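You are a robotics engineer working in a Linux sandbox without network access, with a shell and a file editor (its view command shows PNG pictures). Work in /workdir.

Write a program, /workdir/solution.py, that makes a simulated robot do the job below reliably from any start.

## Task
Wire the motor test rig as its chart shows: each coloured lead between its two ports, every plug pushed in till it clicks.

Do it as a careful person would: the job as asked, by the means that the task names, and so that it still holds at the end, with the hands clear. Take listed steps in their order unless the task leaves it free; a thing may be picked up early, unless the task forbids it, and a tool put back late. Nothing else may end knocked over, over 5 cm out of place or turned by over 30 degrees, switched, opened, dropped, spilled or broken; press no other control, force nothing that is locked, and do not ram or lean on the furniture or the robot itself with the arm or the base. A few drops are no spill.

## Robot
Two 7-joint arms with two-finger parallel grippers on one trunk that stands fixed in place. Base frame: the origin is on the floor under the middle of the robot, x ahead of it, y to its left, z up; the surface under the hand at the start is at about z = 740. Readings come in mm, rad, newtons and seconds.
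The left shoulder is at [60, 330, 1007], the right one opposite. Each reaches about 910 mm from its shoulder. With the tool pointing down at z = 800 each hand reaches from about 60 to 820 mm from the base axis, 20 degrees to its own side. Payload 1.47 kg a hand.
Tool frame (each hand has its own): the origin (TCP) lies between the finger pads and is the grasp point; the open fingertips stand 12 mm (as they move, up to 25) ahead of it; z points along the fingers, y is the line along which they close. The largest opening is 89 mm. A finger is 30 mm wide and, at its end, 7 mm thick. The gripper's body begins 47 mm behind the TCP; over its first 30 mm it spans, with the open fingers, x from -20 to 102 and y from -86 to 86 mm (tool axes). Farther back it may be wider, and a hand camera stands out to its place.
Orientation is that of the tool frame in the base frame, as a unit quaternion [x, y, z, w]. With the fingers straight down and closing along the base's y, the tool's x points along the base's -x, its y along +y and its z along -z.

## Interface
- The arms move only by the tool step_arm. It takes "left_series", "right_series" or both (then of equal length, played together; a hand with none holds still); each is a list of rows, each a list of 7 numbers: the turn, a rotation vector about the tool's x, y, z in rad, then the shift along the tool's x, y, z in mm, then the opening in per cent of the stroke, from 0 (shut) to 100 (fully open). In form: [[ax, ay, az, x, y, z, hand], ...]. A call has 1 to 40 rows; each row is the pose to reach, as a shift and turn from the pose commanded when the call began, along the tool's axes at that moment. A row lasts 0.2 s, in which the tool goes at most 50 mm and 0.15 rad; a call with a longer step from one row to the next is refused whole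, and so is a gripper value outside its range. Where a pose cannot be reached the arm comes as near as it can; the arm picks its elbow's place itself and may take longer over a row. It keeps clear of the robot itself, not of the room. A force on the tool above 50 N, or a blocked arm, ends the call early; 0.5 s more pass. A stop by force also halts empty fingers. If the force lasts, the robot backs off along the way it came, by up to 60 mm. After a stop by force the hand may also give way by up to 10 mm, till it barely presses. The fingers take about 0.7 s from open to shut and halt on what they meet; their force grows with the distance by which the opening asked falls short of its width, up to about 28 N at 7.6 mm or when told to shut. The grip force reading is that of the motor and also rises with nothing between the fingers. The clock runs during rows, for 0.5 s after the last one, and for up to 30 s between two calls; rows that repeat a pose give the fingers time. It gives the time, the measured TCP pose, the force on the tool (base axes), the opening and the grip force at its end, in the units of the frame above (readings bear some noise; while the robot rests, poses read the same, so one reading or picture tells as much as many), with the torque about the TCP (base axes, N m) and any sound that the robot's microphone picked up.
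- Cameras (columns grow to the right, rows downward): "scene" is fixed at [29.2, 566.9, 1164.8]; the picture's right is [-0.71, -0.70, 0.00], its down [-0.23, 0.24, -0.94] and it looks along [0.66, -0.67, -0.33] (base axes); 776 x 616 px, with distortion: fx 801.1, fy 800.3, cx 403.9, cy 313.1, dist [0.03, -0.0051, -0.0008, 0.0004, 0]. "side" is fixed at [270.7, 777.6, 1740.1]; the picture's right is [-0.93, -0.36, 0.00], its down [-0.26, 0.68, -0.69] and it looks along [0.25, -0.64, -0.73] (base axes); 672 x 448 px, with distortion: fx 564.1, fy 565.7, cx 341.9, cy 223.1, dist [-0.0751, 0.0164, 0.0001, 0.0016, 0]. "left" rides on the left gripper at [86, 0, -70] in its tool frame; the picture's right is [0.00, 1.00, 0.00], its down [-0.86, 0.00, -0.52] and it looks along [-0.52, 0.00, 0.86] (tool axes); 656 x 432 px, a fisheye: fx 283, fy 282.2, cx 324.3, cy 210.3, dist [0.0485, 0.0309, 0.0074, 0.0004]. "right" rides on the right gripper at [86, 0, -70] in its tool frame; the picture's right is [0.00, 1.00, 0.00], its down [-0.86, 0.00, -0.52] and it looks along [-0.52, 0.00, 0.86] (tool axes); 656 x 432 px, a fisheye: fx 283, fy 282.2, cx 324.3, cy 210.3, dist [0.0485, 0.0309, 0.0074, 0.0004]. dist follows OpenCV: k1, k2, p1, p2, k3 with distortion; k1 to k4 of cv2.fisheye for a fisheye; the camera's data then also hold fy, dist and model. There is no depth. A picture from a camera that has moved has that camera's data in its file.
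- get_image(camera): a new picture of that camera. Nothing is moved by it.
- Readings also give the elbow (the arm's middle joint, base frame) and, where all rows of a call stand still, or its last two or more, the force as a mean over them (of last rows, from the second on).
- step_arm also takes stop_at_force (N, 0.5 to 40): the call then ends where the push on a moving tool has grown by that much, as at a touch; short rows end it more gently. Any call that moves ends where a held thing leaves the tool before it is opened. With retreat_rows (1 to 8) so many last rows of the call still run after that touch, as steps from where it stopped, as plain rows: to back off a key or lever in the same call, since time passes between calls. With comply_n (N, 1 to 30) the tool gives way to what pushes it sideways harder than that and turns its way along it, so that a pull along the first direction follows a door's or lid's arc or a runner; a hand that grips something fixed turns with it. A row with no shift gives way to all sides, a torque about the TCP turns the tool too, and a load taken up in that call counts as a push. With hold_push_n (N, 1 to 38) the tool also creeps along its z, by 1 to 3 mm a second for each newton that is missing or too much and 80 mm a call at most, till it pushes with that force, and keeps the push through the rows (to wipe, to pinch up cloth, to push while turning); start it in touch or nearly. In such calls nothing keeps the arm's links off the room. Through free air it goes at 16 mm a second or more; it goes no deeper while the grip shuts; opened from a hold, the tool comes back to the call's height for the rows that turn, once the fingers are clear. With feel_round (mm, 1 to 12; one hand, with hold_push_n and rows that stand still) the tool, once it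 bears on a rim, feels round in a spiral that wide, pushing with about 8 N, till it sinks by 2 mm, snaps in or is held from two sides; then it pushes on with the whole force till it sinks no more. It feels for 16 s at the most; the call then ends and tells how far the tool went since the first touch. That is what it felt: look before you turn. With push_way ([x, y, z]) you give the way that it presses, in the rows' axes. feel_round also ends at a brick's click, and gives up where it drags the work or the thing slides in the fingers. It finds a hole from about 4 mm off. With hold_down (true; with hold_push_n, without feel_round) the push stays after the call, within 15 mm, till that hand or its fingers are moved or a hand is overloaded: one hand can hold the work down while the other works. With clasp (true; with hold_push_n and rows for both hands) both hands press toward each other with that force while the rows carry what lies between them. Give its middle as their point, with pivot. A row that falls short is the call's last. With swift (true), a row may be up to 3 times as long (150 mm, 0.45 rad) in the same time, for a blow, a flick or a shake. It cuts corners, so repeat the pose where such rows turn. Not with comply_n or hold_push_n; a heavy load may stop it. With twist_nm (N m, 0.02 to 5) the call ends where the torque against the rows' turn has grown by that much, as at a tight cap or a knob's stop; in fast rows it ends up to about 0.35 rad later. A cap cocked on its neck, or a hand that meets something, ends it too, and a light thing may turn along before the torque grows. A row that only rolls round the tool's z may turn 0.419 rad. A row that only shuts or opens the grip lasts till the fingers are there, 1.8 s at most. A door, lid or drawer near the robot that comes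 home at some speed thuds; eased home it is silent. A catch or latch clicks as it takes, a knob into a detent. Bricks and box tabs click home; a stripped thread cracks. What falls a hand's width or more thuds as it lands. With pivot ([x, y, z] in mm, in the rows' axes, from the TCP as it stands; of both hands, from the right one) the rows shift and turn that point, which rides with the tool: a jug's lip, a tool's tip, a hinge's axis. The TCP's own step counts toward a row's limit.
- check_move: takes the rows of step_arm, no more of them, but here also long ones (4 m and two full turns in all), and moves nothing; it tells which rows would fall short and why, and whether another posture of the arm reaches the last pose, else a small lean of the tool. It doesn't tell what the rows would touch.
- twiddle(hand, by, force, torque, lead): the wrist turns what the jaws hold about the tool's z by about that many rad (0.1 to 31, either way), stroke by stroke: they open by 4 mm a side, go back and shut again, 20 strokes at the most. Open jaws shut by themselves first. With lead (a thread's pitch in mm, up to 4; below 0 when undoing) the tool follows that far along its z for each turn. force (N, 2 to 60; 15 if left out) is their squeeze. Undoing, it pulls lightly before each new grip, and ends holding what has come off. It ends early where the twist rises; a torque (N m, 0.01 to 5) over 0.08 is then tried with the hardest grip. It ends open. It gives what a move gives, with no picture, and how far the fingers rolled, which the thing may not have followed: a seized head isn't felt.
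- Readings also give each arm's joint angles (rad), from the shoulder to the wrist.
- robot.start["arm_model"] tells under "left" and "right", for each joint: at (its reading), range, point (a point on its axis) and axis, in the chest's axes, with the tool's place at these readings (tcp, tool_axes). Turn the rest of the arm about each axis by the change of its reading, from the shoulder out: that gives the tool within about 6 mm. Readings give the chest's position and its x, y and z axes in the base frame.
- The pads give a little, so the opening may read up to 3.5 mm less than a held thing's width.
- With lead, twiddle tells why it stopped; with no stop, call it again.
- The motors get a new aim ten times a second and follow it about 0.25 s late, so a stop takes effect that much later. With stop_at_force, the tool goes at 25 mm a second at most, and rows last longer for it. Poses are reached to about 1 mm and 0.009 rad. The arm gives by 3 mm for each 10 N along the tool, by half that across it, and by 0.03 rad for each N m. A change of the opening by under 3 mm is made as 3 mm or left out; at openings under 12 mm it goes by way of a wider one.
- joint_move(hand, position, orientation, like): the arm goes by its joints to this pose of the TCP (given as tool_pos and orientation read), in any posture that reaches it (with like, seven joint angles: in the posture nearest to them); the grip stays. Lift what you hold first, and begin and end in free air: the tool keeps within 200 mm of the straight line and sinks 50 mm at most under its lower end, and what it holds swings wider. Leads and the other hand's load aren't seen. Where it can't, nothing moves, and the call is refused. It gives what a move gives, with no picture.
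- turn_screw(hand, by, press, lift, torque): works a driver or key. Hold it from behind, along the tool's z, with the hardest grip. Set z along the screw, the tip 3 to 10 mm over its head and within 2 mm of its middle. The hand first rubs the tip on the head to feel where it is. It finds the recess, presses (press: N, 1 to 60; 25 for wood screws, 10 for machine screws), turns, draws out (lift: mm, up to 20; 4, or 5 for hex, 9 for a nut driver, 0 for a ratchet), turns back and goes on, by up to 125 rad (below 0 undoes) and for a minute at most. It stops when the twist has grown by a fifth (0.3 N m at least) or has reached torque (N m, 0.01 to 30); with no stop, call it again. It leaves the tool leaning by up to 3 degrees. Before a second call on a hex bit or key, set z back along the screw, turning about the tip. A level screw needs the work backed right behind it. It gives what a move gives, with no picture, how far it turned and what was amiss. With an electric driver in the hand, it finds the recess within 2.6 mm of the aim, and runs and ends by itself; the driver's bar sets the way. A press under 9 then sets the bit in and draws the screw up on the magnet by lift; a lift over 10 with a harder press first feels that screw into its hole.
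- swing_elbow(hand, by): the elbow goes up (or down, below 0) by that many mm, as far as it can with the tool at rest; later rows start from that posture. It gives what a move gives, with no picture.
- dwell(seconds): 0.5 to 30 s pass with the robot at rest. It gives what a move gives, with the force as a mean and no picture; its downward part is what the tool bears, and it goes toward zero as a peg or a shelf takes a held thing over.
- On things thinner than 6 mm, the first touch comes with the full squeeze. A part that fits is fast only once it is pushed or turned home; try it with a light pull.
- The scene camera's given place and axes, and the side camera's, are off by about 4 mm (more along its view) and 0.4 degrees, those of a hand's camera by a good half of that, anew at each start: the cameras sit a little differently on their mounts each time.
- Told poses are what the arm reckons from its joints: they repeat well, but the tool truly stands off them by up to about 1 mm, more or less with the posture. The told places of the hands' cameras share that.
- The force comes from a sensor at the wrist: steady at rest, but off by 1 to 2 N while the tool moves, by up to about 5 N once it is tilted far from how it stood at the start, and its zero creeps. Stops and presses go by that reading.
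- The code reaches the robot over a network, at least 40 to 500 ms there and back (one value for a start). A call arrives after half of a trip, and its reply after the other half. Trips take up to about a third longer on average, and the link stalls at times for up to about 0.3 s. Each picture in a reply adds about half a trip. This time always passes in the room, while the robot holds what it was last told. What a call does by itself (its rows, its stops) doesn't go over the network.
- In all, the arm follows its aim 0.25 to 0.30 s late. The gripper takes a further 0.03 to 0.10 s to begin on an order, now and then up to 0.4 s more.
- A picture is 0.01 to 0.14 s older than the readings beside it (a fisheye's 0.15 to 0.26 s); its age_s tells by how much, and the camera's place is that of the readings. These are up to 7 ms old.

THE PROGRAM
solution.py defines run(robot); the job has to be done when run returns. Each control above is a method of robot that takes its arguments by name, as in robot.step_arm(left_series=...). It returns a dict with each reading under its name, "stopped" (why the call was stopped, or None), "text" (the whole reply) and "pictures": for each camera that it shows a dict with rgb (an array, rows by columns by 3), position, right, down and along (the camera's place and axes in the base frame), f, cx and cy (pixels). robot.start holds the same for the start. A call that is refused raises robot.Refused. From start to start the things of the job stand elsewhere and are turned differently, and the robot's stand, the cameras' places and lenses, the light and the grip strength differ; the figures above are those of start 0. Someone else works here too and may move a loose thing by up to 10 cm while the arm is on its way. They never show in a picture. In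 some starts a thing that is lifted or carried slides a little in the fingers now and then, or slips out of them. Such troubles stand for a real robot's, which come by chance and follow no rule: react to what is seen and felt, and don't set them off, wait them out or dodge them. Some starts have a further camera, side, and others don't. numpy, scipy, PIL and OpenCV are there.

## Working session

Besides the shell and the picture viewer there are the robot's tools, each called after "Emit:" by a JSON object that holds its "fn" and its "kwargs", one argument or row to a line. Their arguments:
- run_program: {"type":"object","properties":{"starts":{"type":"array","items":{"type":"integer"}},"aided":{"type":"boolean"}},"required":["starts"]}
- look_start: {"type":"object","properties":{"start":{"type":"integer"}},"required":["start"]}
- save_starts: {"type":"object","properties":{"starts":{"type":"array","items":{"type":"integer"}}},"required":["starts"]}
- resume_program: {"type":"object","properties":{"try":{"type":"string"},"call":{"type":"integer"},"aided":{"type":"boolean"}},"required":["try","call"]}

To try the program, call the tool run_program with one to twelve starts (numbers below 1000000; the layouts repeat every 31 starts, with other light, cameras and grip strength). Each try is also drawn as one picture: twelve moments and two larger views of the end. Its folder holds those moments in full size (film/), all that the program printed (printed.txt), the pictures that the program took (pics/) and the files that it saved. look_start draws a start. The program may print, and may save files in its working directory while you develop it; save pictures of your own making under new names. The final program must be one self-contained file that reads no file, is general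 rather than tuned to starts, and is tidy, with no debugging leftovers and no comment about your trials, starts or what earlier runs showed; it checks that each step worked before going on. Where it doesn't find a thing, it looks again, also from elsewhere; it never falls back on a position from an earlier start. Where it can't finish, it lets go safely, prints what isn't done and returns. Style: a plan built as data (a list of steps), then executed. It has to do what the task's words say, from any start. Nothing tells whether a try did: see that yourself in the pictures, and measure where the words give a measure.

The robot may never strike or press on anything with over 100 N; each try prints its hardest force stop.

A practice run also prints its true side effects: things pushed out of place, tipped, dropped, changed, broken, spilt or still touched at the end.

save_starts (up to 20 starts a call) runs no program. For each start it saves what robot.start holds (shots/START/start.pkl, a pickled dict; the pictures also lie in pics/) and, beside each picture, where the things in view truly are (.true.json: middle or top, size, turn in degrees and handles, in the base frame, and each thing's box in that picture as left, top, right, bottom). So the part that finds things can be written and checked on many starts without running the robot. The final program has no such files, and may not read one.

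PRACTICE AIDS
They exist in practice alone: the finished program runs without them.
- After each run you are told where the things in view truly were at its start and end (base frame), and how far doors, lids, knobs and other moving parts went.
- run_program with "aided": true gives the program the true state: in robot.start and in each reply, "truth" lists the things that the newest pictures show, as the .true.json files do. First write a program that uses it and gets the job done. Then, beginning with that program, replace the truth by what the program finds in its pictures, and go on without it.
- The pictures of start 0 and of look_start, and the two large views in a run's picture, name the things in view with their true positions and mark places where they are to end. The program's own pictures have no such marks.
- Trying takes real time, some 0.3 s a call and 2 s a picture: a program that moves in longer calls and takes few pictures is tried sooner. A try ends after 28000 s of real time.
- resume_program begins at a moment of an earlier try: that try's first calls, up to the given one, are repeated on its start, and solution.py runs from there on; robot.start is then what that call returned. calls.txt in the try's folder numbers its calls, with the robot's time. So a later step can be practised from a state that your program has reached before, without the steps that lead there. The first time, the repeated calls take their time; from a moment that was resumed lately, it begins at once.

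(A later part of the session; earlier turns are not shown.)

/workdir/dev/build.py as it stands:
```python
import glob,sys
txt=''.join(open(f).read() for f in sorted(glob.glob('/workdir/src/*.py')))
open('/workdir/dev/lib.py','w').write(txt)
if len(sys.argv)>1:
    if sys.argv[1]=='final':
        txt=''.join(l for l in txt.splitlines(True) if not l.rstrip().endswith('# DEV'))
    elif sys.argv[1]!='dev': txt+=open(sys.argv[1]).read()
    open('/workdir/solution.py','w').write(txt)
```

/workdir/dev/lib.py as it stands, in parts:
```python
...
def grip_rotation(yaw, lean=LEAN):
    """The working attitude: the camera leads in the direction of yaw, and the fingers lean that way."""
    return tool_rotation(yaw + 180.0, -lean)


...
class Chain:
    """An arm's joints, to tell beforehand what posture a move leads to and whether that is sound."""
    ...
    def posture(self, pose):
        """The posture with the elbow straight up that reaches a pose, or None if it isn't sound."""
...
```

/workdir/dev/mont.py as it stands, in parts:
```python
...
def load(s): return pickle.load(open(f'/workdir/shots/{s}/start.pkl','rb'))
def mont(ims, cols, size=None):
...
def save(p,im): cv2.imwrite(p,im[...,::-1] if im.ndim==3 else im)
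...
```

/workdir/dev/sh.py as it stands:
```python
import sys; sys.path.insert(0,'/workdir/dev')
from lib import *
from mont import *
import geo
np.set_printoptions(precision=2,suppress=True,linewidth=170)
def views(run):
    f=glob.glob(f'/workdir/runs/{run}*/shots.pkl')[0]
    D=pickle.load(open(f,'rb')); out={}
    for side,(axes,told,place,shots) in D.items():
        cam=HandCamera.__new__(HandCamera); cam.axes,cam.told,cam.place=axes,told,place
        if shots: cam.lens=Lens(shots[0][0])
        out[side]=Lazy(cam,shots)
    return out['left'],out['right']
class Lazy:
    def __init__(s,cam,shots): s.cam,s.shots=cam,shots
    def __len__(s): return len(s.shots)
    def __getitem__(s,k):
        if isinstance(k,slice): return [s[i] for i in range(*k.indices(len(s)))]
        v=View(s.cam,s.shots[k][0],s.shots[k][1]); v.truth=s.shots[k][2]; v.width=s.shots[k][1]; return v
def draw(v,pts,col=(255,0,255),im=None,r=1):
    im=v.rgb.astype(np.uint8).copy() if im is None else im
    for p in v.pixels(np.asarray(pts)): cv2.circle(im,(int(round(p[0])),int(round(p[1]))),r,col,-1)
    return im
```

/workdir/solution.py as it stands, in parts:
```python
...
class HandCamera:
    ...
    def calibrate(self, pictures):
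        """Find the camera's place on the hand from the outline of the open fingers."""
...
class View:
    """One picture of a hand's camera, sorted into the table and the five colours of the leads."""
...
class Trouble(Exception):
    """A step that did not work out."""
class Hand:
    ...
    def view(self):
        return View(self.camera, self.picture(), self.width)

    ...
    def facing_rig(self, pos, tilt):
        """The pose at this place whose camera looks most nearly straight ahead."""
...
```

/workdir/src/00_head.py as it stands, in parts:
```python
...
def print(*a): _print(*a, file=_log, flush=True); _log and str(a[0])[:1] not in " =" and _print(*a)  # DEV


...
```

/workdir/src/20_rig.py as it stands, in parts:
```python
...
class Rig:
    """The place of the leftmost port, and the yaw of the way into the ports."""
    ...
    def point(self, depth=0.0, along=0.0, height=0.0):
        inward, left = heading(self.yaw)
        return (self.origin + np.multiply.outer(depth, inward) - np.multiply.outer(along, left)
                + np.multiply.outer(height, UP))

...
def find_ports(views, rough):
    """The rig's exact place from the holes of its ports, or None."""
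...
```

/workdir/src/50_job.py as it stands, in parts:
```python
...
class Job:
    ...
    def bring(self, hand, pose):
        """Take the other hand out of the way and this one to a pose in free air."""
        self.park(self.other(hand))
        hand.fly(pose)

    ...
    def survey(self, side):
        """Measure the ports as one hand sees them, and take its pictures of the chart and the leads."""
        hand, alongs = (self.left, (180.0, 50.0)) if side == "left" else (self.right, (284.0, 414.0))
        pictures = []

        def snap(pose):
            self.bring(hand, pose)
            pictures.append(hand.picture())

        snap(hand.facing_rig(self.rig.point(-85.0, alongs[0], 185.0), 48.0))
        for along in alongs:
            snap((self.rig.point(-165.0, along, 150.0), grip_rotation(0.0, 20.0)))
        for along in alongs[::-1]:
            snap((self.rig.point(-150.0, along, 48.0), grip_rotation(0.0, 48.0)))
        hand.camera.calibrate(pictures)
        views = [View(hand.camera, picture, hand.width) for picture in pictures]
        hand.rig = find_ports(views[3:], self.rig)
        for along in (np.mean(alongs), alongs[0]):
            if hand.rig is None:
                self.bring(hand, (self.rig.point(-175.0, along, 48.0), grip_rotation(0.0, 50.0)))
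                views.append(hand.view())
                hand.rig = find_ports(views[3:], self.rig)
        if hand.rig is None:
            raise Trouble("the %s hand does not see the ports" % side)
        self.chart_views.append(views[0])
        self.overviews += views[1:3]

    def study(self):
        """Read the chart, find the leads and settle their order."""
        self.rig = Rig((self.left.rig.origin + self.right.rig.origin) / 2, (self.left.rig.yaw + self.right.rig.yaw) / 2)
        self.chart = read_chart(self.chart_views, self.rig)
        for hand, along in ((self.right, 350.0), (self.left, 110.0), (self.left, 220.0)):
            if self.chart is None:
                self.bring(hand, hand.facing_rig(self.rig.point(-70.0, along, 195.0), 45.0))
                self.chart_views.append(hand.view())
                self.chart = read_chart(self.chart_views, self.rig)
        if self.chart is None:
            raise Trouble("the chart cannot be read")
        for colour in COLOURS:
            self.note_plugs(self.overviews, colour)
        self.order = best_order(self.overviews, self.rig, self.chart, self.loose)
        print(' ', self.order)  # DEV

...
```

```bash
cd /workdir; grep -h -A1 -B1 "  press" runs/008_start*/printed.txt | cut -c1-330 | head -60; grep -h "  port " runs/008_start*/printed.txt | cut -c1-140
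```

```text
    t73 l [685.8 205.6 799.4] y-0 w12.3 F[-3.3  0.1  2.1] q[-0.   0.2] gap999  it sank and bears again, or is held from two sides; the commanded pose is now the measure {'the left tool went since the first touch': [13.3, -0.1, 0.2], 'heard': 'snap'}
  press 30.0 4.0 entered 16.5 [ 179.7   -0.1 -173.6]
    t75 l [685.9 205.6 798.2] y-0 w20.0 F[-0.2 -0.1  0.2] q[-0.   0.2] gap999  
--
    t108 l [687.8 138.6 799.8] y-0 w12.3 F[-1.   0.2  0.5] q[-0.1  0.3] gap999  it sank and bears again, or is held from two sides; the commanded pose is now the measure {'the left tool went since the first touch': [13.6, 0.1, 0.6], 'heard': 'snap'}
  press 30.0 4.0 entered 18.7 [ 179.9   -0.2 -173.3]
    t109 l [687.8 138.6 798.6] y-0 w20.0 F[-2.  -0.5 -0.4] q[-0.1  0.3] gap999  
--
    t144 l [687.7  51.9 799.9] y-0 w12.3 F[-1.6  0.4  0.5] q[-0.   0.5] gap999  it sank and bears again, or is held from two sides; the commanded pose is now the measure {'the left tool went since the first touch': [10.3, 0.0, 0.2], 'heard': 'snap'}
  press 30.0 4.0 entered 14.3 [ 179.9   -0.9 -172.7]
    t145 l [687.6  51.9 800. ] y-0 w20.0 F[-0.4 -0.1  0.1] q[-0.   0.5] gap999  
--
    t210 r [ 686.1 -111.5  799.1] y0 w12.0 F[-1.2 -0.2 -0.2] q[0.2 0.5] gap103  it sank and bears again, or is held from two sides; the commanded pose is now the measure {'the right tool went since the first touch': [7.6, -0.2, 0.3], 'heard': 'snap'}
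  press 30.0 4.0 entered 14.8 [-179.8    0.4 -172.1]
    t212 r [ 686.1 -111.5  799.1] y0 w20.0 F[-0.3 -0.1 -0.2] q[0.2 0.5] gap103  
--
    t247 r [ 687.3 -212.4  799.1] y0 w12.3 F[-2.   0.1 -0.1] q[-0.1  0.2] gap90  it sank and bears again, or is held from two sides; the commanded pose is now the measure {'the right tool went since the first touch': [9.9, 0.0, -0.1], 'heard': 'snap'}
  press 30.0 4.0 entered 20.6 [ 180.     0.2 -172.7]
    t248 r [ 687.3 -212.3  799.2] y0 w20.0 F[-0.2  0.1 -0.5] q[-0.1  0.2] gap90  
--
    t287 r [ 684.6 -155.5  799. ] y0 w12.3 F[-1.   0.3 -0.6] q[-0.2  0.2] gap123  it sank and bears again, or is held from two sides; the commanded pose is now the measure {'the right tool went since the first touch': [8.2, -0.2, -0.1], 'heard': 'snap'}
  press 30.0 4.0 entered 17.8 [-179.8    0.2 -172.2]
    t289 r [ 684.6 -155.6  799. ] y0 w20.0 F[-0.2 -0.1 -0.7] q[-0.2  0.2] gap123  
--
    t321 r [ 687.  -256.7  798.8] y0 w12.3 F[-0.6  0.  -1.6] q[-0.   0.1] gap66  it sank and bears again, or is held from two sides; the commanded pose is now the measure {'the right tool went since the first touch': [9.5, 0.2, 0.0], 'heard': 'snap'}
  press 30.0 4.0 entered 15.8 [ 180.     0.  -172.3]
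    t323 r [ 687.  -256.5  798.1] y0 w20.0 F[-2.5  0.8 -0.1] q[-0.   0.1] gap66  
--
    t395 l [687.4  -7.5 799.7] y-0 w12.3 F[-1.3 -0.5  0.4] q[0.  0.6] gap999  it sank and bears again, or is held from two sides; the commanded pose is now the measure {'the left tool went since the first touch': [11.5, -0.1, -0.4], 'heard': 'snap'}
  press 30.0 4.0 entered 14.1 [ 179.8   -0.4 -172.4]
    t397 l [687.3  -7.5 799.7] y-0 w20.0 F[-0.5 -0.6  0.1] q[0.  0.6] gap999  
--
    t430 l [683.9  95.5 799.8] y-0 w12.3 F[-0.9 -0.3 -0.1] q[0.1 0.5] gap999  it sank and bears again, or is held from two sides; the commanded pose is now the measure {'the left tool went since the first touch': [8.3, 0.1, 0.1], 'heard': 'snap'}
  press 30.0 4.0 entered 10.4 [ 179.7   -0.3 -172.2]
    t432 l [683.9  95.4 798.6] y-0 w20.0 F[ 0.2 -0.3  0. ] q[0.1 0.5] gap999  
--
    t504 r [685.2 -52.4 798.6] y0 w12.3 F[-2.2 -0.3  0. ] q[-0.2  0.4] gap170  it sank and bears again, or is held from two sides; the commanded pose is now the measure {'the right tool went since the first touch': [7.7, -0.1, -1.2], 'heard': 'snap'}
  press 30.0 4.0 entered 13.8 [-179.8    0.2 -171.9]
    t506 r [685.2 -52.4 798.6] y0 w20.0 F[-0.8 -0.3 -0.7] q[-0.2  0.4] gap170  
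--
    t65 l [687.7 105.8 800.4] y0 w12.5 F[-2.1  0.8  0.5] q[-0.   0.4] gap999  it sank and bears again, or is held from two sides; the commanded pose is now the measure {'the left tool went since the first touch': [17.7, -0.1, 1.0], 'heard': 'snap'}
  press 30.0 4.0 entered 19.9 [-179.9   -0.6 -173.3]
    t66 l [687.6 105.6 800.4] y0 w20.0 F[-0.7 -0.1 -0.1] q[-0.   0.4] gap999  
--
    t98 l [687.8  38.7 800.2] y0 w12.5 F[-1.2  0.5 -0.1] q[-0.2  0.4] gap999  it sank and bears again, or is held from two sides; the commanded pose is now the measure {'the left tool went since the first touch': [10.9, -0.1, 0.8], 'heard': 'snap'}
  press 30.0 4.0 entered 19.7 [-179.9   -0.5 -173.1]
    t99 l [687.7  38.7 800.2] y0 w20.0 F[-0.6  0.2  0. ] q[-0.2  0.4] gap999  
--
    t130 r [686.8 -47.9 798.9] y0 w12.5 F[-1.  -0.5  0.4] q[0.1 0.5] gap233  it sank and bears again, or is held from two sides; the commanded pose is now the measure {'the right tool went since the first touch': [9.6, 0.2, -0.3], 'heard': 'snap'}
  press 30.0 4.0 entered 15.5 [-179.9    0.  -172.2]
    t131 r [686.9 -48.3 798.2] y0 w20.0 F[-0.4  0.  -0.2] q[0.1 0.5] gap234  
--
    t161 r [ 686.3 -210.6  799.4] y0 w12.0 F[-0.9  0.  -0.2] q[0.2 0.3] gap152  it sank and bears again, or is held from two sides; the commanded pose is now the measure {'the right tool went since the first touch': [7.0, -0.1, 0.1], 'heard': 'snap'}
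  press 30.0 4.0 entered 14.2 [-179.7    0.4 -171.7]
    t162 r [ 686.6 -210.6  798.6] y0 w20.0 F[-0.1  0.2 -0.3] q[0.2 0.3] gap152  
--
    t190 r [ 686.3 -254.9  798.9] y0 w12.5 F[-2.  -0.8  1.4] q[-0.   0.1] gap159  it sank and bears again, or is held from two sides; the commanded pose is now the measure {'the right tool went since the first touch': [13.1, -0.1, -0.4], 'heard': 'snap'}
  press 30.0 4.0 entered 18.4 [-179.8   -0.2 -173. ]
    t192 r [ 686.2 -254.6  798.4] y0 w20.0 F[ 0.1  0.1 -0.1] q[-0.   0.1] gap159  
--
  port 0 yellow plug at (690, 205, 778), yaw -0 m0.75 gap 0.7 side 0.6
  port 1 yellow plug at (690, 138, 778), yaw 0 m0.75 gap 0.7 side 0.6
  port 3 black plug at (692, 51, 778), yaw -1 m0.66 gap -1.6 side -0.9
  port 6 black plug at (693, -113, 778), yaw -1 m0.72 gap -5.1 side 2.3
  port 8 blue plug at (691, -213, 778), yaw -0 m0.66 gap -2.7 side 0.6
  port 7 blue plug at (691, -157, 778), yaw 0 m0.69 gap -2.7 side 1.8
  port 9 white plug at (691, -257, 778), yaw 1 m0.70 gap -3.0 side 0.6
  port 4 red plug at (690, -8, 778), yaw -0 m0.80 gap 0.2 side 0.5
  port 2 red plug at (690, 95, 778), yaw 0 m0.77 gap 0.7 side -0.2
  port 0 yellow plug at (690, 205, 778), yaw 1 m0.73 gap 1.2 side 0.8
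  port 1 yellow plug at (690, 138, 778), yaw 0 m0.75 gap 0.6 side 0.4
  port 2 red plug at (690, 95, 778), yaw 0 m0.72 gap 0.6 side -0.5
  port 3 black plug at (691, 52, 778), yaw 0 m0.59 gap -1.0 side -1.2
  port 4 red plug at (690, -8, 778), yaw -1 m0.78 gap 0.6 side 0.3
  port 6 black plug at (694, -113, 778), yaw -0 m0.68 gap -5.8 side 2.4
  port 7 blue plug at (691, -157, 778), yaw 1 m0.68 gap -2.8 side 1.7
  port 8 blue plug at (691, -213, 778), yaw 1 m0.69 gap -2.6 side 0.4
  port 9 white plug at (691, -257, 778), yaw 1 m0.71 gap -2.9 side 0.6
  port 5 white plug at (691, -54, 778), yaw 1 m0.74 gap -3.0 side 0.8
  port 0 yellow plug at (690, 204, 778), yaw 1 m0.74 gap 0.8 side 1.1
  port 1 yellow plug at (690, 138, 778), yaw 0 m0.75 gap 0.7 side 0.8
  port 2 red plug at (690, 95, 778), yaw 0 m0.73 gap 0.6 side -0.2
  port 3 black plug at (691, 50, 778), yaw 3 m0.61 gap -1.1 side 0.0
  port 4 red plug at (690, -8, 778), yaw -0 m0.78 gap 0.2 side 0.8
  port 5 white plug at (691, -53, 778), yaw 1 m0.64 gap -3.0 side 0.6
  port 6 black plug at (692, -113, 778), yaw 1 m0.61 gap -4.1 side 2.6
  port 7 blue plug at (691, -156, 778), yaw 1 m0.69 gap -2.5 side 1.6
  port 8 blue plug at (691, -214, 778), yaw 1 m0.68 gap -2.9 side 1.0
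  port 9 white plug at (691, -257, 778), yaw 1 m0.73 gap -2.9 side 0.6
  port 0 yellow plug at (690, 107, 778), yaw 1 m0.73 gap -0.2 side -1.3
  port 1 yellow plug at (689, 40, 778), yaw 1 m0.72 gap 0.4 side -1.1
  port 3 black plug at (692, -49, 778), yaw -0 m0.69 gap -3.7 side 0.3
  port 6 black plug at (692, -212, 778), yaw -0 m0.66 gap -2.9 side 2.9
  port 7 blue plug at (690, -256, 778), yaw 1 m0.75 gap -0.8 side 2.9
  port 8 blue plug at (691, -313, 778), yaw 1 m0.73 gap -1.2 side 1.8
  port 9 white plug at (691, -357, 778), yaw 1 m0.78 gap -1.0 side 2.1
  port 5 white plug at (691, -154, 778), yaw 1 m0.76 gap -1.9 side 2.4
  port 4 red plug at (691, -109, 778), yaw 0 m0.74 gap -2.2 side 1.9
  port 2 red plug at (689, -3, 778), yaw 0 m0.75 gap 0.2 side -2.3
  port 0 yellow plug at (690, 107, 778), yaw 1 m0.70 gap -0.3 side -1.1
  port 1 yellow plug at (690, 40, 778), yaw 3 m0.70 gap -0.3 side -1.3
  port 2 red plug at (689, -4, 778), yaw 0 m0.73 gap 0.4 side -2.0
  port 3 black plug at (692, -50, 778), yaw -0 m0.62 gap -4.1 side 0.9
  port 4 red plug at (690, -109, 778), yaw 0 m0.75 gap -1.4 side 1.8
  port 5 white plug at (691, -153, 778), yaw 1 m0.80 gap -1.7 side 1.8
  port 6 black plug at (693, -212, 778), yaw -1 m0.60 gap -3.8 side 3.3
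  port 7 blue plug at (690, -256, 778), yaw 0 m0.74 gap -0.9 side 2.6
  port 8 blue plug at (690, -313, 778), yaw 1 m0.74 gap -0.8 side 1.4
  port 9 white plug at (691, -357, 778), yaw 1 m0.79 gap -0.7 side 2.0
  port 0 yellow plug at (692, 208, 778), yaw -0 m0.73 gap -2.1 side -3.1
  port 1 yellow plug at (692, 141, 778), yaw 0 m0.71 gap -2.3 side -3.1
  port 3 black plug at (694, 54, 778), yaw -1 m0.63 gap -4.6 side -4.6
  port 6 black plug at (693, -108, 778), yaw 1 m0.61 gap -4.4 side -3.2
  port 7 blue plug at (691, -152, 778), yaw 1 m0.70 gap -2.1 side -3.4
  port 8 blue plug at (691, -209, 778), yaw -0 m0.72 gap -2.2 side -4.5
  port 5 white plug at (691, -49, 778), yaw 1 m0.71 gap -3.3 side -4.8
  port 9 white plug at (691, -253, 778), yaw 1 m0.73 gap -2.1 side -4.7
  port 2 red plug at (692, 99, 778), yaw -1 m0.73 gap -2.4 side -4.6
  port 4 red plug at (691, -5, 778), yaw -0 m0.72 gap -2.4 side -2.8
  port 0 yellow plug at (692, 208, 778), yaw -0 m0.69 gap -2.3 side -2.8
  port 1 yellow plug at (692, 141, 778), yaw 0 m0.72 gap -2.2 side -2.9
  port 2 red plug at (692, 97, 778), yaw 0 m0.68 gap -2.4 side -3.4
  port 3 black plug at (694, 54, 778), yaw 1 m0.56 gap -4.4 side -4.6
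  port 4 red plug at (691, -5, 778), yaw -0 m0.74 gap -1.8 side -3.2
  port 5 white plug at (691, -49, 778), yaw -1 m0.67 gap -2.6 side -4.6
  port 6 black plug at (693, -108, 778), yaw -1 m0.54 gap -4.3 side -3.4
  port 7 blue plug at (691, -152, 778), yaw 1 m0.72 gap -2.2 side -3.7
  port 8 blue plug at (691, -209, 778), yaw -0 m0.71 gap -2.0 side -4.5
  port 9 white plug at (691, -253, 778), yaw 1 m0.79 gap -2.0 side -4.4
```

```bash
cd /workdir; for s in 11 2; do echo == $s; grep -h "holes" runs/008_start$s/printed.txt | cut -c1-200; grep -h -B2 "  press" runs/008_start$s/printed.txt | cut -c1-62,150-260 | grep -v "^--"; done; cat dev/b5.py dev/b6.py
```

```text
== 11
  holes [0.6 0.5 0.7 0.2 0.5 0.5 0.6 0.2 0.2 0.2] Rig(origin=array([703.3, 105.5, 778.9]), yaw=np.float64(0.19263102579727526))
  holes [0.1 0.3 0.8 0.3 0.6 0.7 0.7 0.5 0.8 0.8] Rig(origin=array([701.5, 105.9, 777.6]), yaw=np.float64(0.28932813855472417))
    t60 l [661.7 105.3 799.5] y-0 w12.5 F[-0.5  0.1 -0.4] q[-0
    t65 l [687.7 105.8 800.4] y0 w12.5 F[-2.1  0.8  0.5] q[-0.is now the measure {'the left tool went since the first touch': [17.7, -0.1, 1.0], 'heard': 'snap'}
  press 30.0 4.0 entered 19.9 [-179.9   -0.6 -173.3]
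    t92 l [661.5  38.2 799.7] y0 w12.5 F[ 0.   0.2 -0.1] q[-0.
    t98 l [687.8  38.7 800.2] y0 w12.5 F[-1.2  0.5 -0.1] q[-0.is now the measure {'the left tool went since the first touch': [10.9, -0.1, 0.8], 'heard': 'snap'}
  press 30.0 4.0 entered 19.7 [-179.9   -0.5 -173.1]
    t125 r [666.1 -49.4 800.2] y0 w12.5 F[ 0.5  0.2 -0.1] q[0.
    t130 r [686.8 -47.9 798.9] y0 w12.5 F[-1.  -0.5  0.4] q[0.s now the measure {'the right tool went since the first touch': [9.6, 0.2, -0.3], 'heard': 'snap'}
  press 30.0 4.0 entered 15.5 [-179.9    0.  -172.2]
    t157 r [ 666.1 -208.3  799.6] y0 w12.0 F[0.6 0.5 0.1] q[0.
    t161 r [ 686.3 -210.6  799.4] y0 w12.0 F[-0.9  0.  -0.2] qe is now the measure {'the right tool went since the first touch': [7.0, -0.1, 0.1], 'heard': 'snap'}
  press 30.0 4.0 entered 14.2 [-179.7    0.4 -171.7]
    t186 r [ 662.1 -253.4  799.7] y0 w12.5 F[ 0.5  0.  -0.4] q
    t190 r [ 686.3 -254.9  798.9] y0 w12.5 F[-2.  -0.8  1.4] qose is now the measure {'the right tool went since the first touch': [13.1, -0.1, -0.4], 'heard': 'snap'}
  press 30.0 4.0 entered 18.4 [-179.8   -0.2 -173. ]
    t215 r [ 662.7 -311.   799.8] y0 w12.5 F[ 0.5 -0.2 -0.3] q
    t220 r [ 685.3 -311.8  799.1] y0 w12.0 F[-2.   0.4  0.3] qe is now the measure {'the right tool went since the first touch': [9.5, -0.3, 0.2], 'heard': 'snap'}
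  press 30.0 4.0 entered 17.1 [-179.8    0.2 -172.2]
    t246 r [ 667.1 -355.5  799.4] y0 w12.5 F[ 0.6  0.2 -0.3] q
    t250 r [ 686.4 -355.8  799.3] y0 w12.5 F[ 2.7 -0.3 -1.5] qe is now the measure {'the right tool went since the first touch': [9.9, 0.0, -1.0], 'heard': 'snap'}
  press 30.0 4.0 entered 13.5 [-179.9    0.1 -172.3]
    t301 r [ 665.8 -150.9  799.5] y0 w12.5 F[ 0.9  0.3 -0.5] q
    t307 r [ 683.9 -152.1  798.5] y0 w12.5 F[-0.8 -0.1  0.3] qose is now the measure {'the right tool went since the first touch': [7.7, -0.1, -0.4], 'heard': 'snap'}
  press 30.0 4.0 entered 12.1 [-179.5    0.  -172.2]
    t332 r [ 665.6 -107.6  799.4] y0 w12.5 F[ 0.   0.4 -0.5] q
    t339 r [ 686.1 -107.7  799. ] y0 w12.5 F[-0.1  0.3 -0.6] qose is now the measure {'the right tool went since the first touch': [9.4, 0.2, 0.0], 'heard': 'snap'}
  press 30.0 4.0 entered 14.5 [-179.9    0.2 -172.8]
    t368 l [667.1  -5.7 800.1] y0 w12.5 F[-0.1  0.2 -0.2] q[0.
    t374 l [687.6  -4.1 801.6] y-0 w12.5 F[-1.5  0.6  0.6] q[0is now the measure {'the left tool went since the first touch': [12.1, 0.5, 2.1], 'heard': 'snap'}
  press 30.0 4.0 entered 14.9 [ 179.7   -0.  -172.8]
== 2
  holes [0.7 0.7 0.8 0.3 0.7 0.7 0.7 0.3 0.3 0.2] Rig(origin=array([704.1, 204.9, 777.1]), yaw=np.float64(-0.2652519581953263))
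  holes [-0.   0.   0.7  0.5  0.7  0.8  0.7  0.6  0.8  0.8] Rig(origin=array([700.8, 203.5, 776.6]), yaw=np.float64(0.28460163286632434))
    t55 l [662.6 205.7 799.2] y-0 w12.3 F[ 0.3 -0.3 -0.1] q[-0
    t59 l [684.6 205.2 799.7] y-1 w12.3 F[-1.4  0.4  0.4] q[-0 is now the measure {'the left tool went since the first touch': [9.5, -0.1, 0.6], 'heard': 'snap'}
  press 30.0 4.0 entered 16.0 [ 179.4   -0.  -172.1]
    t81 l [662.2 137.6 800.4] y-1 w12.3 F[-0.1 -0.3 -0.1] q[-0
    t86 l [685.6 137.6 799.7] y-0 w12.3 F[ 0.1  0.1 -1.1] q[-0 is now the measure {'the left tool went since the first touch': [9.2, -0.5, 0.0], 'heard': 'snap'}
  press 30.0 4.0 entered 17.3 [ 179.9   -0.8 -172.8]
    t109 l [666.1  50.8 800.5] y0 w12.3 F[ 0.1 -0.1 -0.3] q[0.
    t114 l [686.4  51.8 799.4] y-0 w12.3 F[-1.   0.6 -0.1] q[0is now the measure {'the left tool went since the first touch': [7.4, 0.2, 0.4], 'heard': 'snap'}
  press 30.0 4.0 entered 14.0 [ 179.7   -0.3 -171.6]
    t140 r [ 665.9 -112.2  799.3] y0 w12.3 F[-0.3  0.1  0.4] q
    t147 r [ 682.3 -110.8  799.4] y0 w12.3 F[ 1.8  1.1 -0.5] qe is now the measure {'the right tool went since the first touch': [7.9, 0.0, -0.2], 'heard': 'snap'}
  press 30.0 4.0 entered 10.9 [-179.6    0.1 -171.6]
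    t168 r [ 661.2 -155.5  799.4] y0 w12.3 F[-0.1  0.1  0.5] q
    t173 r [ 685.1 -154.9  799.7] y0 w12.3 F[-1.1  0.7  0.3] qe is now the measure {'the right tool went since the first touch': [9.9, 0.3, 0.2], 'heard': 'snap'}
  press 30.0 4.0 entered 18.0 [-179.5    0.  -172.5]
    t196 r [ 661.3 -213.4  799.8] y0 w12.3 F[-0.3  0.1  0.5] q
    t201 r [ 685.3 -211.8  799.3] y0 w12.3 F[-1.9  0.5  0.6] q is now the measure {'the right tool went since the first touch': [9.3, 0.3, -0.2], 'heard': 'snap'}
  press 30.0 4.0 entered 17.9 [-179.8    0.  -172.5]
    t223 r [665.1 -54.6 799.4] y-0 w12.0 F[-0.2  0.1  0.6] q[-
    t227 r [684.6 -51.5 799.6] y0 w12.0 F[-0.7  0.7  0.1] q[-0 is now the measure {'the right tool went since the first touch': [7.2, 0.3, 0.0], 'heard': 'snap'}
  press 30.0 4.0 entered 13.5 [-179.7    0.3 -171.9]
    t287 r [ 666.6 -258.1  799.3] y0 w12.0 F[-0.3  0.3  0.4] q
    t291 r [ 684.  -255.6  799.6] y0 w12.0 F[-1.   0.1  0.4] qse is now the measure {'the right tool went since the first touch': [7.2, 0.3, 0.1], 'heard': 'snap'}
  press 30.0 4.0 entered 11.9 [-179.8    0.1 -172.2]
    t317 l [666.   94.4 799.4] y-0 w12.3 F[-0.3 -0.4 -0.2] q[0
    t335 l [680.6  94.8 800.8] y-0 w12.3 F[-12.3   2.3   5.2] 
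  press 30.0 4.0 entered 8.0 [ 179.7   -0.4 -170.5]
    t352 l [685.8  96.9 799.8] y-1 w12.3 F[-0.6 -0.1 -0.3] q[0is now the measure {'the left tool went since the first touch': [5.4, 2.0, -1.0], 'heard': 'snap'}
  press 38.0 2.0 entered 13.2 [ 178.5    3.3 -171.2]
    t485 l [665.8  -7.8 799.7] y-0 w12.3 F[-0.7  0.2 -0.2] q[0
    t490 l [686.7  -8.  800.3] y-0 w12.3 F[-2.   0.6  0.5] q[0is now the measure {'the left tool went since the first touch': [5.6, -0.1, 0.9], 'heard': 'snap'}
  press 30.0 4.0 entered 14.6 [ 179.8   -0.2 -172.3]
from sh import *
def truths(v,c):
    T=v.truth['things'] if isinstance(v.truth,dict) else v.truth
    return [t for t in T if t['name']==c+' plug']
for run,y0 in (('008_start2',204.7),('008_start0',204.7),('008_start11',104.7)):
  rig=Rig(np.array([705,y0,778.]),0.)
  for S in views(run):
    obs=[]
    for k in range(3,len(S)):
        if S.shots[k][1]<80: continue
        v=S[k]
        for c in COLOURS:
            if c=='black': continue
            for t in truths(v,c):
                P=np.array(t['centre'],float)
                if abs(t['tilt']-90)>1 or np.linalg.norm((P-v.origin)[:2])>170: continue
                yaw=t['yaw']+90
                P=P-heading(yaw)[0]*(PIN_LENGTH[c]-10)/2
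                p=fit_plug([v],rig,Plug(c,P,yaw))
                if p.match>0.6: obs.append((v.tool_axes.T@(P-v.tool_pos),v.pixels(p.place),np.linalg.norm(P-v.origin)))
        if len(obs)>45: break
    cam=S.cam
    X=np.array([o[0] for o in obs]); U=np.array([o[1] for o in obs]); D=np.array([o[2] for o in obs])[:,None]
    def res(x): return ((cam.lens.pixels(Rotation.from_rotvec(np.radians(x[3:])).apply(X-cam.told-x[:3])@cam.axes.T)-U)*D/283).ravel()
    r=optimize.least_squares(lambda x:np.r_[res(x),x[3:]*0.5],np.zeros(6))
    x0=np.r_[cam.place-cam.told,0,0,0]
    print(run,len(obs),'fingers',cam.place-cam.told,'bias',res(x0).reshape(-1,2).mean(0),'| fit',r.x,'rms %.2f'%res(r.x).std(),'told bias',res(np.zeros(6)).reshape(-1,2).mean(0))
from sh import *
def truths(v):
    T=v.truth['things'] if isinstance(v.truth,dict) else v.truth
    return [t for t in T if t['name'].endswith(' plug')]
ims=[]
for run in ('008_start2','008_start0','008_start11'):
  for S in views(run):
    out=[];out2=[]
    for k in range(3,len(S)):
        if S.shots[k][1]>20: continue
        v=S[k]
        t=min(truths(v),key=lambda t:np.linalg.norm(t['centre']-v.tool_pos))
        P=v.tool_axes.T@(np.array(t['centre'])-v.tool_pos)
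        out.append(P[1])
        if v.tool_pos[2]<780:
            c=t['name'].split()[0]
            ys=span(-10,10,0.1); a=np.array([np.cos(np.radians(10)),0,np.sin(np.radians(10))])
            pts=np.array([3.65,0,22.5])+a*12.7+ys[:,None]*np.array([0,1,0])
            pr=lookup(v.maps['thing'],S.cam.pixels(np.array([3.65,0,22.5])+a*18+ys[:,None]*np.array([0,1,0])))
            out2.append((pr*ys).sum()/pr.sum())
    print(run,'true plug y in told tool frame %.2f'%np.mean(out),np.array(out),'seen pin y',np.array(out2))
    if run=='008_start2':
        im=np.mean([S.shots[k][0]['rgb'] for k in range(5)],0); im=(255*(im/255)**0.5).astype(np.uint8)
        im=cv2.resize(im[230:400,150:500],None,fx=2,fy=2,interpolation=cv2.INTER_CUBIC)
        for (f,l,n),sd in itertools.product(FINGER_EDGES,(1,-1)):
            for p in S.cam.pixels(np.linspace(f,l,6)*(1,sd,1)): cv2.circle(im,(int((p[0]-150+.5)*2),int((p[1]-230+.5)*2)),1,(255,0,0),-1)
        ims.append(im)
save('/workdir/view/s.png',mont(ims,2))
```

```bash
cd /workdir/dev; time python b5.py 2>&1 | tail; python b6.py 2>&1 | tail
```

```text
008_start2 41 fingers [-1.83 -0.94  2.04] bias [3.05 1.22] | fit [-2.14  0.36  1.97  0.43  0.26  0.27] rms 0.35 told bias [1.9  2.49]
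008_start2 37 fingers [-2.85 -1.08  0.95] bias [3.01 0.36] | fit [-1.17  1.06  1.48  0.27  0.61 -0.1 ] rms 0.31 told bias [1.81 3.04]
008_start0 46 fingers [ 0.64  0.84 -2.46] bias [-0.57 -0.95] | fit [ 2.6   0.96 -2.   -0.19  0.31  0.02] rms 0.29 told bias [ 0.44 -0.85]
008_start0 47 fingers [1.74 0.59 2.03] bias [-1.54  0.16] | fit [ 1.73 -1.71  2.2   0.16  0.09  0.15] rms 0.32 told bias [-1.21 -2.12]
008_start11 33 fingers [ 0.97  2.12 -2.11] bias [ 1.33 -1.24] | fit [ 3.71  3.82 -1.08 -0.02  0.46 -0.28] rms 0.31 told bias [ 3.74 -1.71]
008_start11 48 fingers [ 2.66  1.83 -1.68] bias [-1.37 -0.51] | fit [ 3.62  1.17 -1.96 -0.17  0.12 -0.12] rms 0.30 told bias [ 0.5  -2.86]
008_start2 true plug y in told tool frame 2.04 [2.07 2.36 2.33 2.06 1.93 1.95 1.95 1.93 1.96 1.88] seen pin y [ 0.12  0.21  0.21  0.52 -0.15]
008_start2 true plug y in told tool frame 1.56 [0.65 1.83 1.24 1.11 1.49 1.21 2.29 2.33 1.48 1.98] seen pin y [-0.38  0.19 -0.04  0.39  0.34]
008_start0 true plug y in told tool frame -0.86 [-0.58 -0.75 -1.43 -0.85 -1.32 -1.3  -0.5  -1.22 -0.21 -0.46] seen pin y [-0.31 -0.04 -0.4  -0.08 -0.07]
008_start0 true plug y in told tool frame -1.66 [-0.82 -2.16 -1.64 -1.78 -0.56 -2.42 -1.72 -2.45 -1.29 -1.74] seen pin y [ 0.28  0.4   0.12 -0.04  0.48]
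008_start11 true plug y in told tool frame 0.18 [-0.24  0.67 -0.44 -0.02  0.88  0.21] seen pin y [-0.04 -0.08  0.11]
008_start11 true plug y in told tool frame -1.66 [-1.49 -1.21 -1.99 -1.63 -1.87 -1.64 -1.91 -2.   -1.87 -2.28 -0.18 -1.97 -1.35 -1.83] seen pin y [-0.65 -0.05  0.45  0.15 -0.16  0.36 -1.91]
real	0m13.805s
user	0m13.491s
sys	0m0.395s
```

```bash
cd /workdir/dev; cat > b8.py <<'E'
from sh import *
ims=[]
for run,y0 in (('008_start2',204.7),('008_start0',204.7),('008_start11',104.7)):
  rig=Rig(np.array([705,y0,778.]),0.)
  for S in views(run):
    r=find_ports(S[3:5],rig)
    r=find_ports(S[0:2],rig)
    ims.append(S[3].rgb.astype(np.uint8)[:150])
save('/workdir/view/s.png',mont(ims,2))
for s,y0 in ((0,205),(9,155),(11,105)):
  d=load(s); rig=Rig(np.array([705,y0,778.]),0.)
  for side,alongs in (('left',(180,50)),('right',(284,414))):
    ch=Chain(d,side); ch.wall=y0-695 if side=='right' else -np.inf
    for dp,h,ln in ((-140,45,28),(-150,45,33)):
      print(s,side,ln,[ch.posture((rig.point(dp,a,h),grip_rotation(0,ln))) for a in alongs])
E
python b8.py
```

```text
  holes [0.25 0.17 0.27 0.29 0.12 0.12 0.16 0.03 0.03 0.04] [705.94 208.12 778.  ] -0.15
  holes [0.49 0.56 0.79 0.8  0.69 0.66 0.72 0.32 0.3  0.25] [702.54 204.87 778.  ] -0.06
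  holes [0.03 0.04 0.15 0.21 0.12 0.09 0.34 0.17 0.38 0.55] [704.79 208.22 778.  ] 0.12
  holes [-0.06 -0.1   0.15  0.31  0.44  0.6   0.63  0.54  0.66  0.7 ] [700.81 203.58 778.  ] 0.08
  holes [0.37 0.22 0.44 0.43 0.25 0.22 0.24 0.06 0.09 0.09] [703.9  203.84 778.  ] -0.0
  holes [0.8  0.8  0.8  0.8  0.72 0.67 0.73 0.56 0.4  0.26] [704.39 205.26 778.  ] -0.02
  holes [0.01 0.02 0.1  0.12 0.09 0.03 0.19 0.07 0.21 0.35] [705.71 203.01 778.  ] -0.18
  holes [0.05 0.1  0.47 0.51 0.4  0.3  0.59 0.28 0.49 0.57] [703.15 204.05 778.  ] -0.38
  holes [0.21 0.12 0.25 0.27 0.11 0.1  0.13 0.03 0.04 0.04] [703.03 106.39 778.  ] 0.19
  holes [0.66 0.56 0.79 0.78 0.5  0.55 0.65 0.18 0.17 0.17] [704.51 105.17 778.  ] 0.16
  holes [-0.    0.03  0.15  0.25  0.11  0.13  0.31  0.21  0.45  0.61] [703.24 103.32 778.  ] 0.13
  holes [0.21 0.38 0.8  0.79 0.58 0.74 0.8  0.68 0.73 0.72] [702.11 106.16 778.  ] 0.14
0 left 28 [array([ 0.56,  0.41,  0.  ,  2.07, -0.83,  0.34,  1.3 ]), array([ 0.28,  0.27,  0.  ,  2.3 , -0.95,  0.16,  1.19])]
0 left 33 [array([ 0.56,  0.39,  0.  ,  2.1 , -1.13,  0.33,  1.6 ]), None]
0 right 28 [array([ 0.45,  0.35,  0.  ,  2.18, -0.89,  0.27,  1.27]), None]
0 right 33 [array([ 0.45,  0.33,  0.  ,  2.2 , -1.24,  0.25,  1.62]), None]
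9 left 28 [array([ 0.65,  0.49,  0.  ,  1.94, -0.77,  0.42,  1.31]), array([ 0.39,  0.32,  0.  ,  2.23, -0.91,  0.23,  1.25])]
9 left 33 [array([ 0.66,  0.47,  0.  ,  1.99, -1.03,  0.4 ,  1.57]), array([ 0.39,  0.3 ,  0.  ,  2.24, -1.3 ,  0.22,  1.63])]
9 right 28 [array([ 0.34,  0.29,  0.  ,  2.26, -0.93,  0.2 ,  1.22]), None]
9 right 33 [array([ 0.33,  0.28,  0.  ,  2.27, -1.36,  0.18,  1.64]), None]
11 left 28 [array([ 0.73,  0.58,  0.  ,  1.79, -0.71,  0.5 ,  1.31]), array([ 0.5 ,  0.37,  0.  ,  2.13, -0.86,  0.3 ,  1.29])]
11 left 33 [array([ 0.74,  0.55,  0.  ,  1.85, -0.94,  0.47,  1.54]), array([ 0.5 ,  0.35,  0.  ,  2.16, -1.19,  0.29,  1.61])]
11 right 28 [None, None]
11 right 33 [None, None]
```

View /workdir/view/s.png

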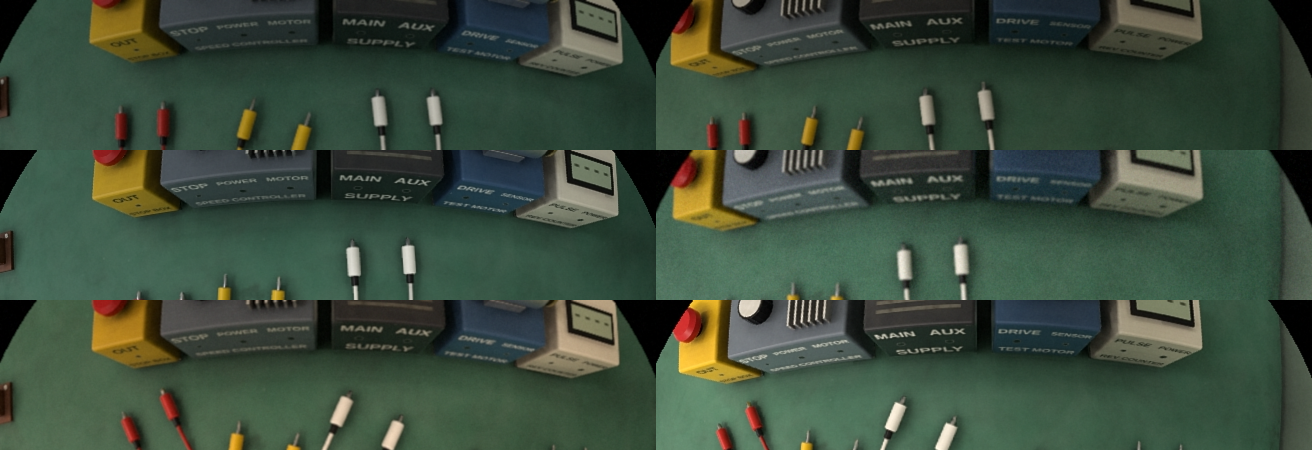

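```bash
cd /workdir/dev; cat > b7.py <<'E'
from sh import *
for s,y0 in ((0,205),(9,155),(11,105)):
  d=load(s); rig=Rig(np.array([705,y0,778.]),0.)
  for side,alongs in (('left',(180,50)),('right',(284,414))):
    ch=Chain(d,side); ch.wall=y0-695 if side=='right' else -np.inf
    for dp,h,ln in ((-165,150,20),(-125,55,20),(-110,55,18)):
      print(s,side,h,ln,[ch.posture((rig.point(dp,a,h),grip_rotation(0,ln))) for a in alongs])
    print(ch.limits.T) if s==0 else 0
E
python b7.py
```

```text
0 left 150 20 [array([ 0.62,  0.19,  0.  ,  2.02, -0.33,  0.67,  0.85]), array([ 0.38, -0.01,  0.  ,  2.28, -0.24,  0.55,  0.57])]
0 left 55 20 [array([ 0.56,  0.44,  0.  ,  1.96, -0.41,  0.48,  0.9 ]), array([ 0.33,  0.29,  0.  ,  2.21, -0.35,  0.33,  0.65])]
0 left 55 18 [array([ 0.55,  0.49,  0.  ,  1.88, -0.32,  0.53,  0.81]), array([ 0.33,  0.33,  0.  ,  2.13, -0.27,  0.39,  0.56])]
[[-3.05 -2.02 -3.05 -0.05 -3.05 -1.66 -3.05]
 [ 3.05  2.06  3.05  3.16  3.05  3.11  3.05]]
0 right 150 20 [array([ 0.53,  0.1 ,  0.  ,  2.15, -0.3 ,  0.62,  0.75]), array([ 0.27, -0.06,  0.  ,  2.35, -0.18,  0.52,  0.41])]
0 right 55 20 [array([ 0.47,  0.37,  0.  ,  2.08, -0.4 ,  0.41,  0.81]), array([ 0.23,  0.25,  0.  ,  2.28, -0.28,  0.28,  0.48])]
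0 right 55 18 [array([ 0.46,  0.41,  0.  ,  2.  , -0.31,  0.46,  0.72]), array([ 0.23,  0.29,  0.  ,  2.2 , -0.21,  0.35,  0.41])]
[[-3.05 -2.02 -3.05 -0.05 -3.05 -1.66 -3.05]
 [ 3.05  2.06  3.05  3.16  3.05  3.11  3.05]]
9 left 150 20 [array([ 0.7 ,  0.28,  0.  ,  1.89, -0.34,  0.73,  0.92]), array([ 0.48,  0.06,  0.  ,  2.2 , -0.29,  0.59,  0.69])]
9 left 55 20 [array([ 0.64,  0.52,  0.  ,  1.82, -0.4 ,  0.55,  0.96]), array([ 0.42,  0.34,  0.  ,  2.13, -0.39,  0.38,  0.76])]
9 left 55 18 [array([ 0.62,  0.57,  0.  ,  1.74, -0.33,  0.6 ,  0.87]), array([ 0.42,  0.38,  0.  ,  2.05, -0.3 ,  0.44,  0.67])]
9 right 150 20 [array([ 0.43,  0.02,  0.  ,  2.24, -0.27,  0.57,  0.64]), array([ 0.16, -0.1 ,  0.  ,  2.4 , -0.11,  0.5 ,  0.25])]
9 right 55 20 [array([ 0.38,  0.31,  0.  ,  2.17, -0.38,  0.35,  0.71]), array([ 0.13,  0.22,  0.  ,  2.33, -0.18,  0.25,  0.3 ])]
9 right 55 18 [array([ 0.37,  0.36,  0.  ,  2.09, -0.29,  0.41,  0.62]), array([ 0.13,  0.27,  0.  ,  2.24, -0.13,  0.32,  0.25])]
11 left 150 20 [array([ 0.77,  0.39,  0.  ,  1.73, -0.34,  0.8 ,  0.98]), array([ 0.57,  0.14,  0.  ,  2.09, -0.31,  0.64,  0.8 ])]
11 left 55 20 [array([ 0.71,  0.62,  0.  ,  1.66, -0.39,  0.63,  1.  ]), array([ 0.51,  0.4 ,  0.  ,  2.03, -0.41,  0.44,  0.85])]
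11 left 55 18 [array([ 0.69,  0.67,  0.  ,  1.57, -0.32,  0.68,  0.92]), array([ 0.5 ,  0.44,  0.  ,  1.95, -0.32,  0.49,  0.76])]
11 right 150 20 [array([ 0.33, -0.04,  0.  ,  2.32, -0.22,  0.54,  0.5 ]), array([ 0.05, -0.12,  0.  ,  2.42, -0.03,  0.49,  0.07])]
11 right 55 20 [array([ 0.28,  0.27,  0.  ,  2.25, -0.33,  0.3 ,  0.58]), array([ 0.04,  0.21,  0.  ,  2.35, -0.06,  0.23,  0.09])]
11 right 55 18 [array([ 0.28,  0.31,  0.  ,  2.17, -0.24,  0.37,  0.5 ]), array([ 0.04,  0.25,  0.  ,  2.27, -0.04,  0.31,  0.08])]
```

```bash
cd /workdir; python - <<'E'
s=open('src/50_job.py').read()
old=s[s.index('        snap(hand.facing_rig(self.rig.point(-85.0, alongs[0], 185.0), 48.0))'):s.index('    def study(self):')]
new='''        snap(hand.facing_rig(self.rig.point(-85.0, alongs[0], 185.0), 48.0))
        for depth, along, height in ((-165, alongs[0], 150), (-122, alongs[0], 58), (-122, alongs[1], 58), (-165, alongs[1], 150)):
            snap((self.rig.point(depth, along, height), grip_rotation(0.0, 20.0)))
        hand.camera.calibrate(pictures)
        views = [View(hand.camera, picture, hand.width) for picture in pictures]
        hand.rig = find_ports(views[1:], self.rig)
        for along in (np.mean(alongs), alongs[0]):
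            if hand.rig is None:
                self.bring(hand, hand.facing_rig(self.rig.point(-85.0, along, 95.0), 28.0))
                views.append(hand.view())
                hand.rig = find_ports(views[5:], self.rig)
        if hand.rig is None:
            raise Trouble("the %s hand does not see the ports" % side)
        self.chart_views.append(views[0])
        self.overviews += [views[1], views[4]]

'''
s=s.replace(old,new)
open('src/50_job.py','w').write(s)
E
python dev/build.py dev; python -c "import ast;ast.parse(open('solution.py').read())"
```

```text
(no output)
```

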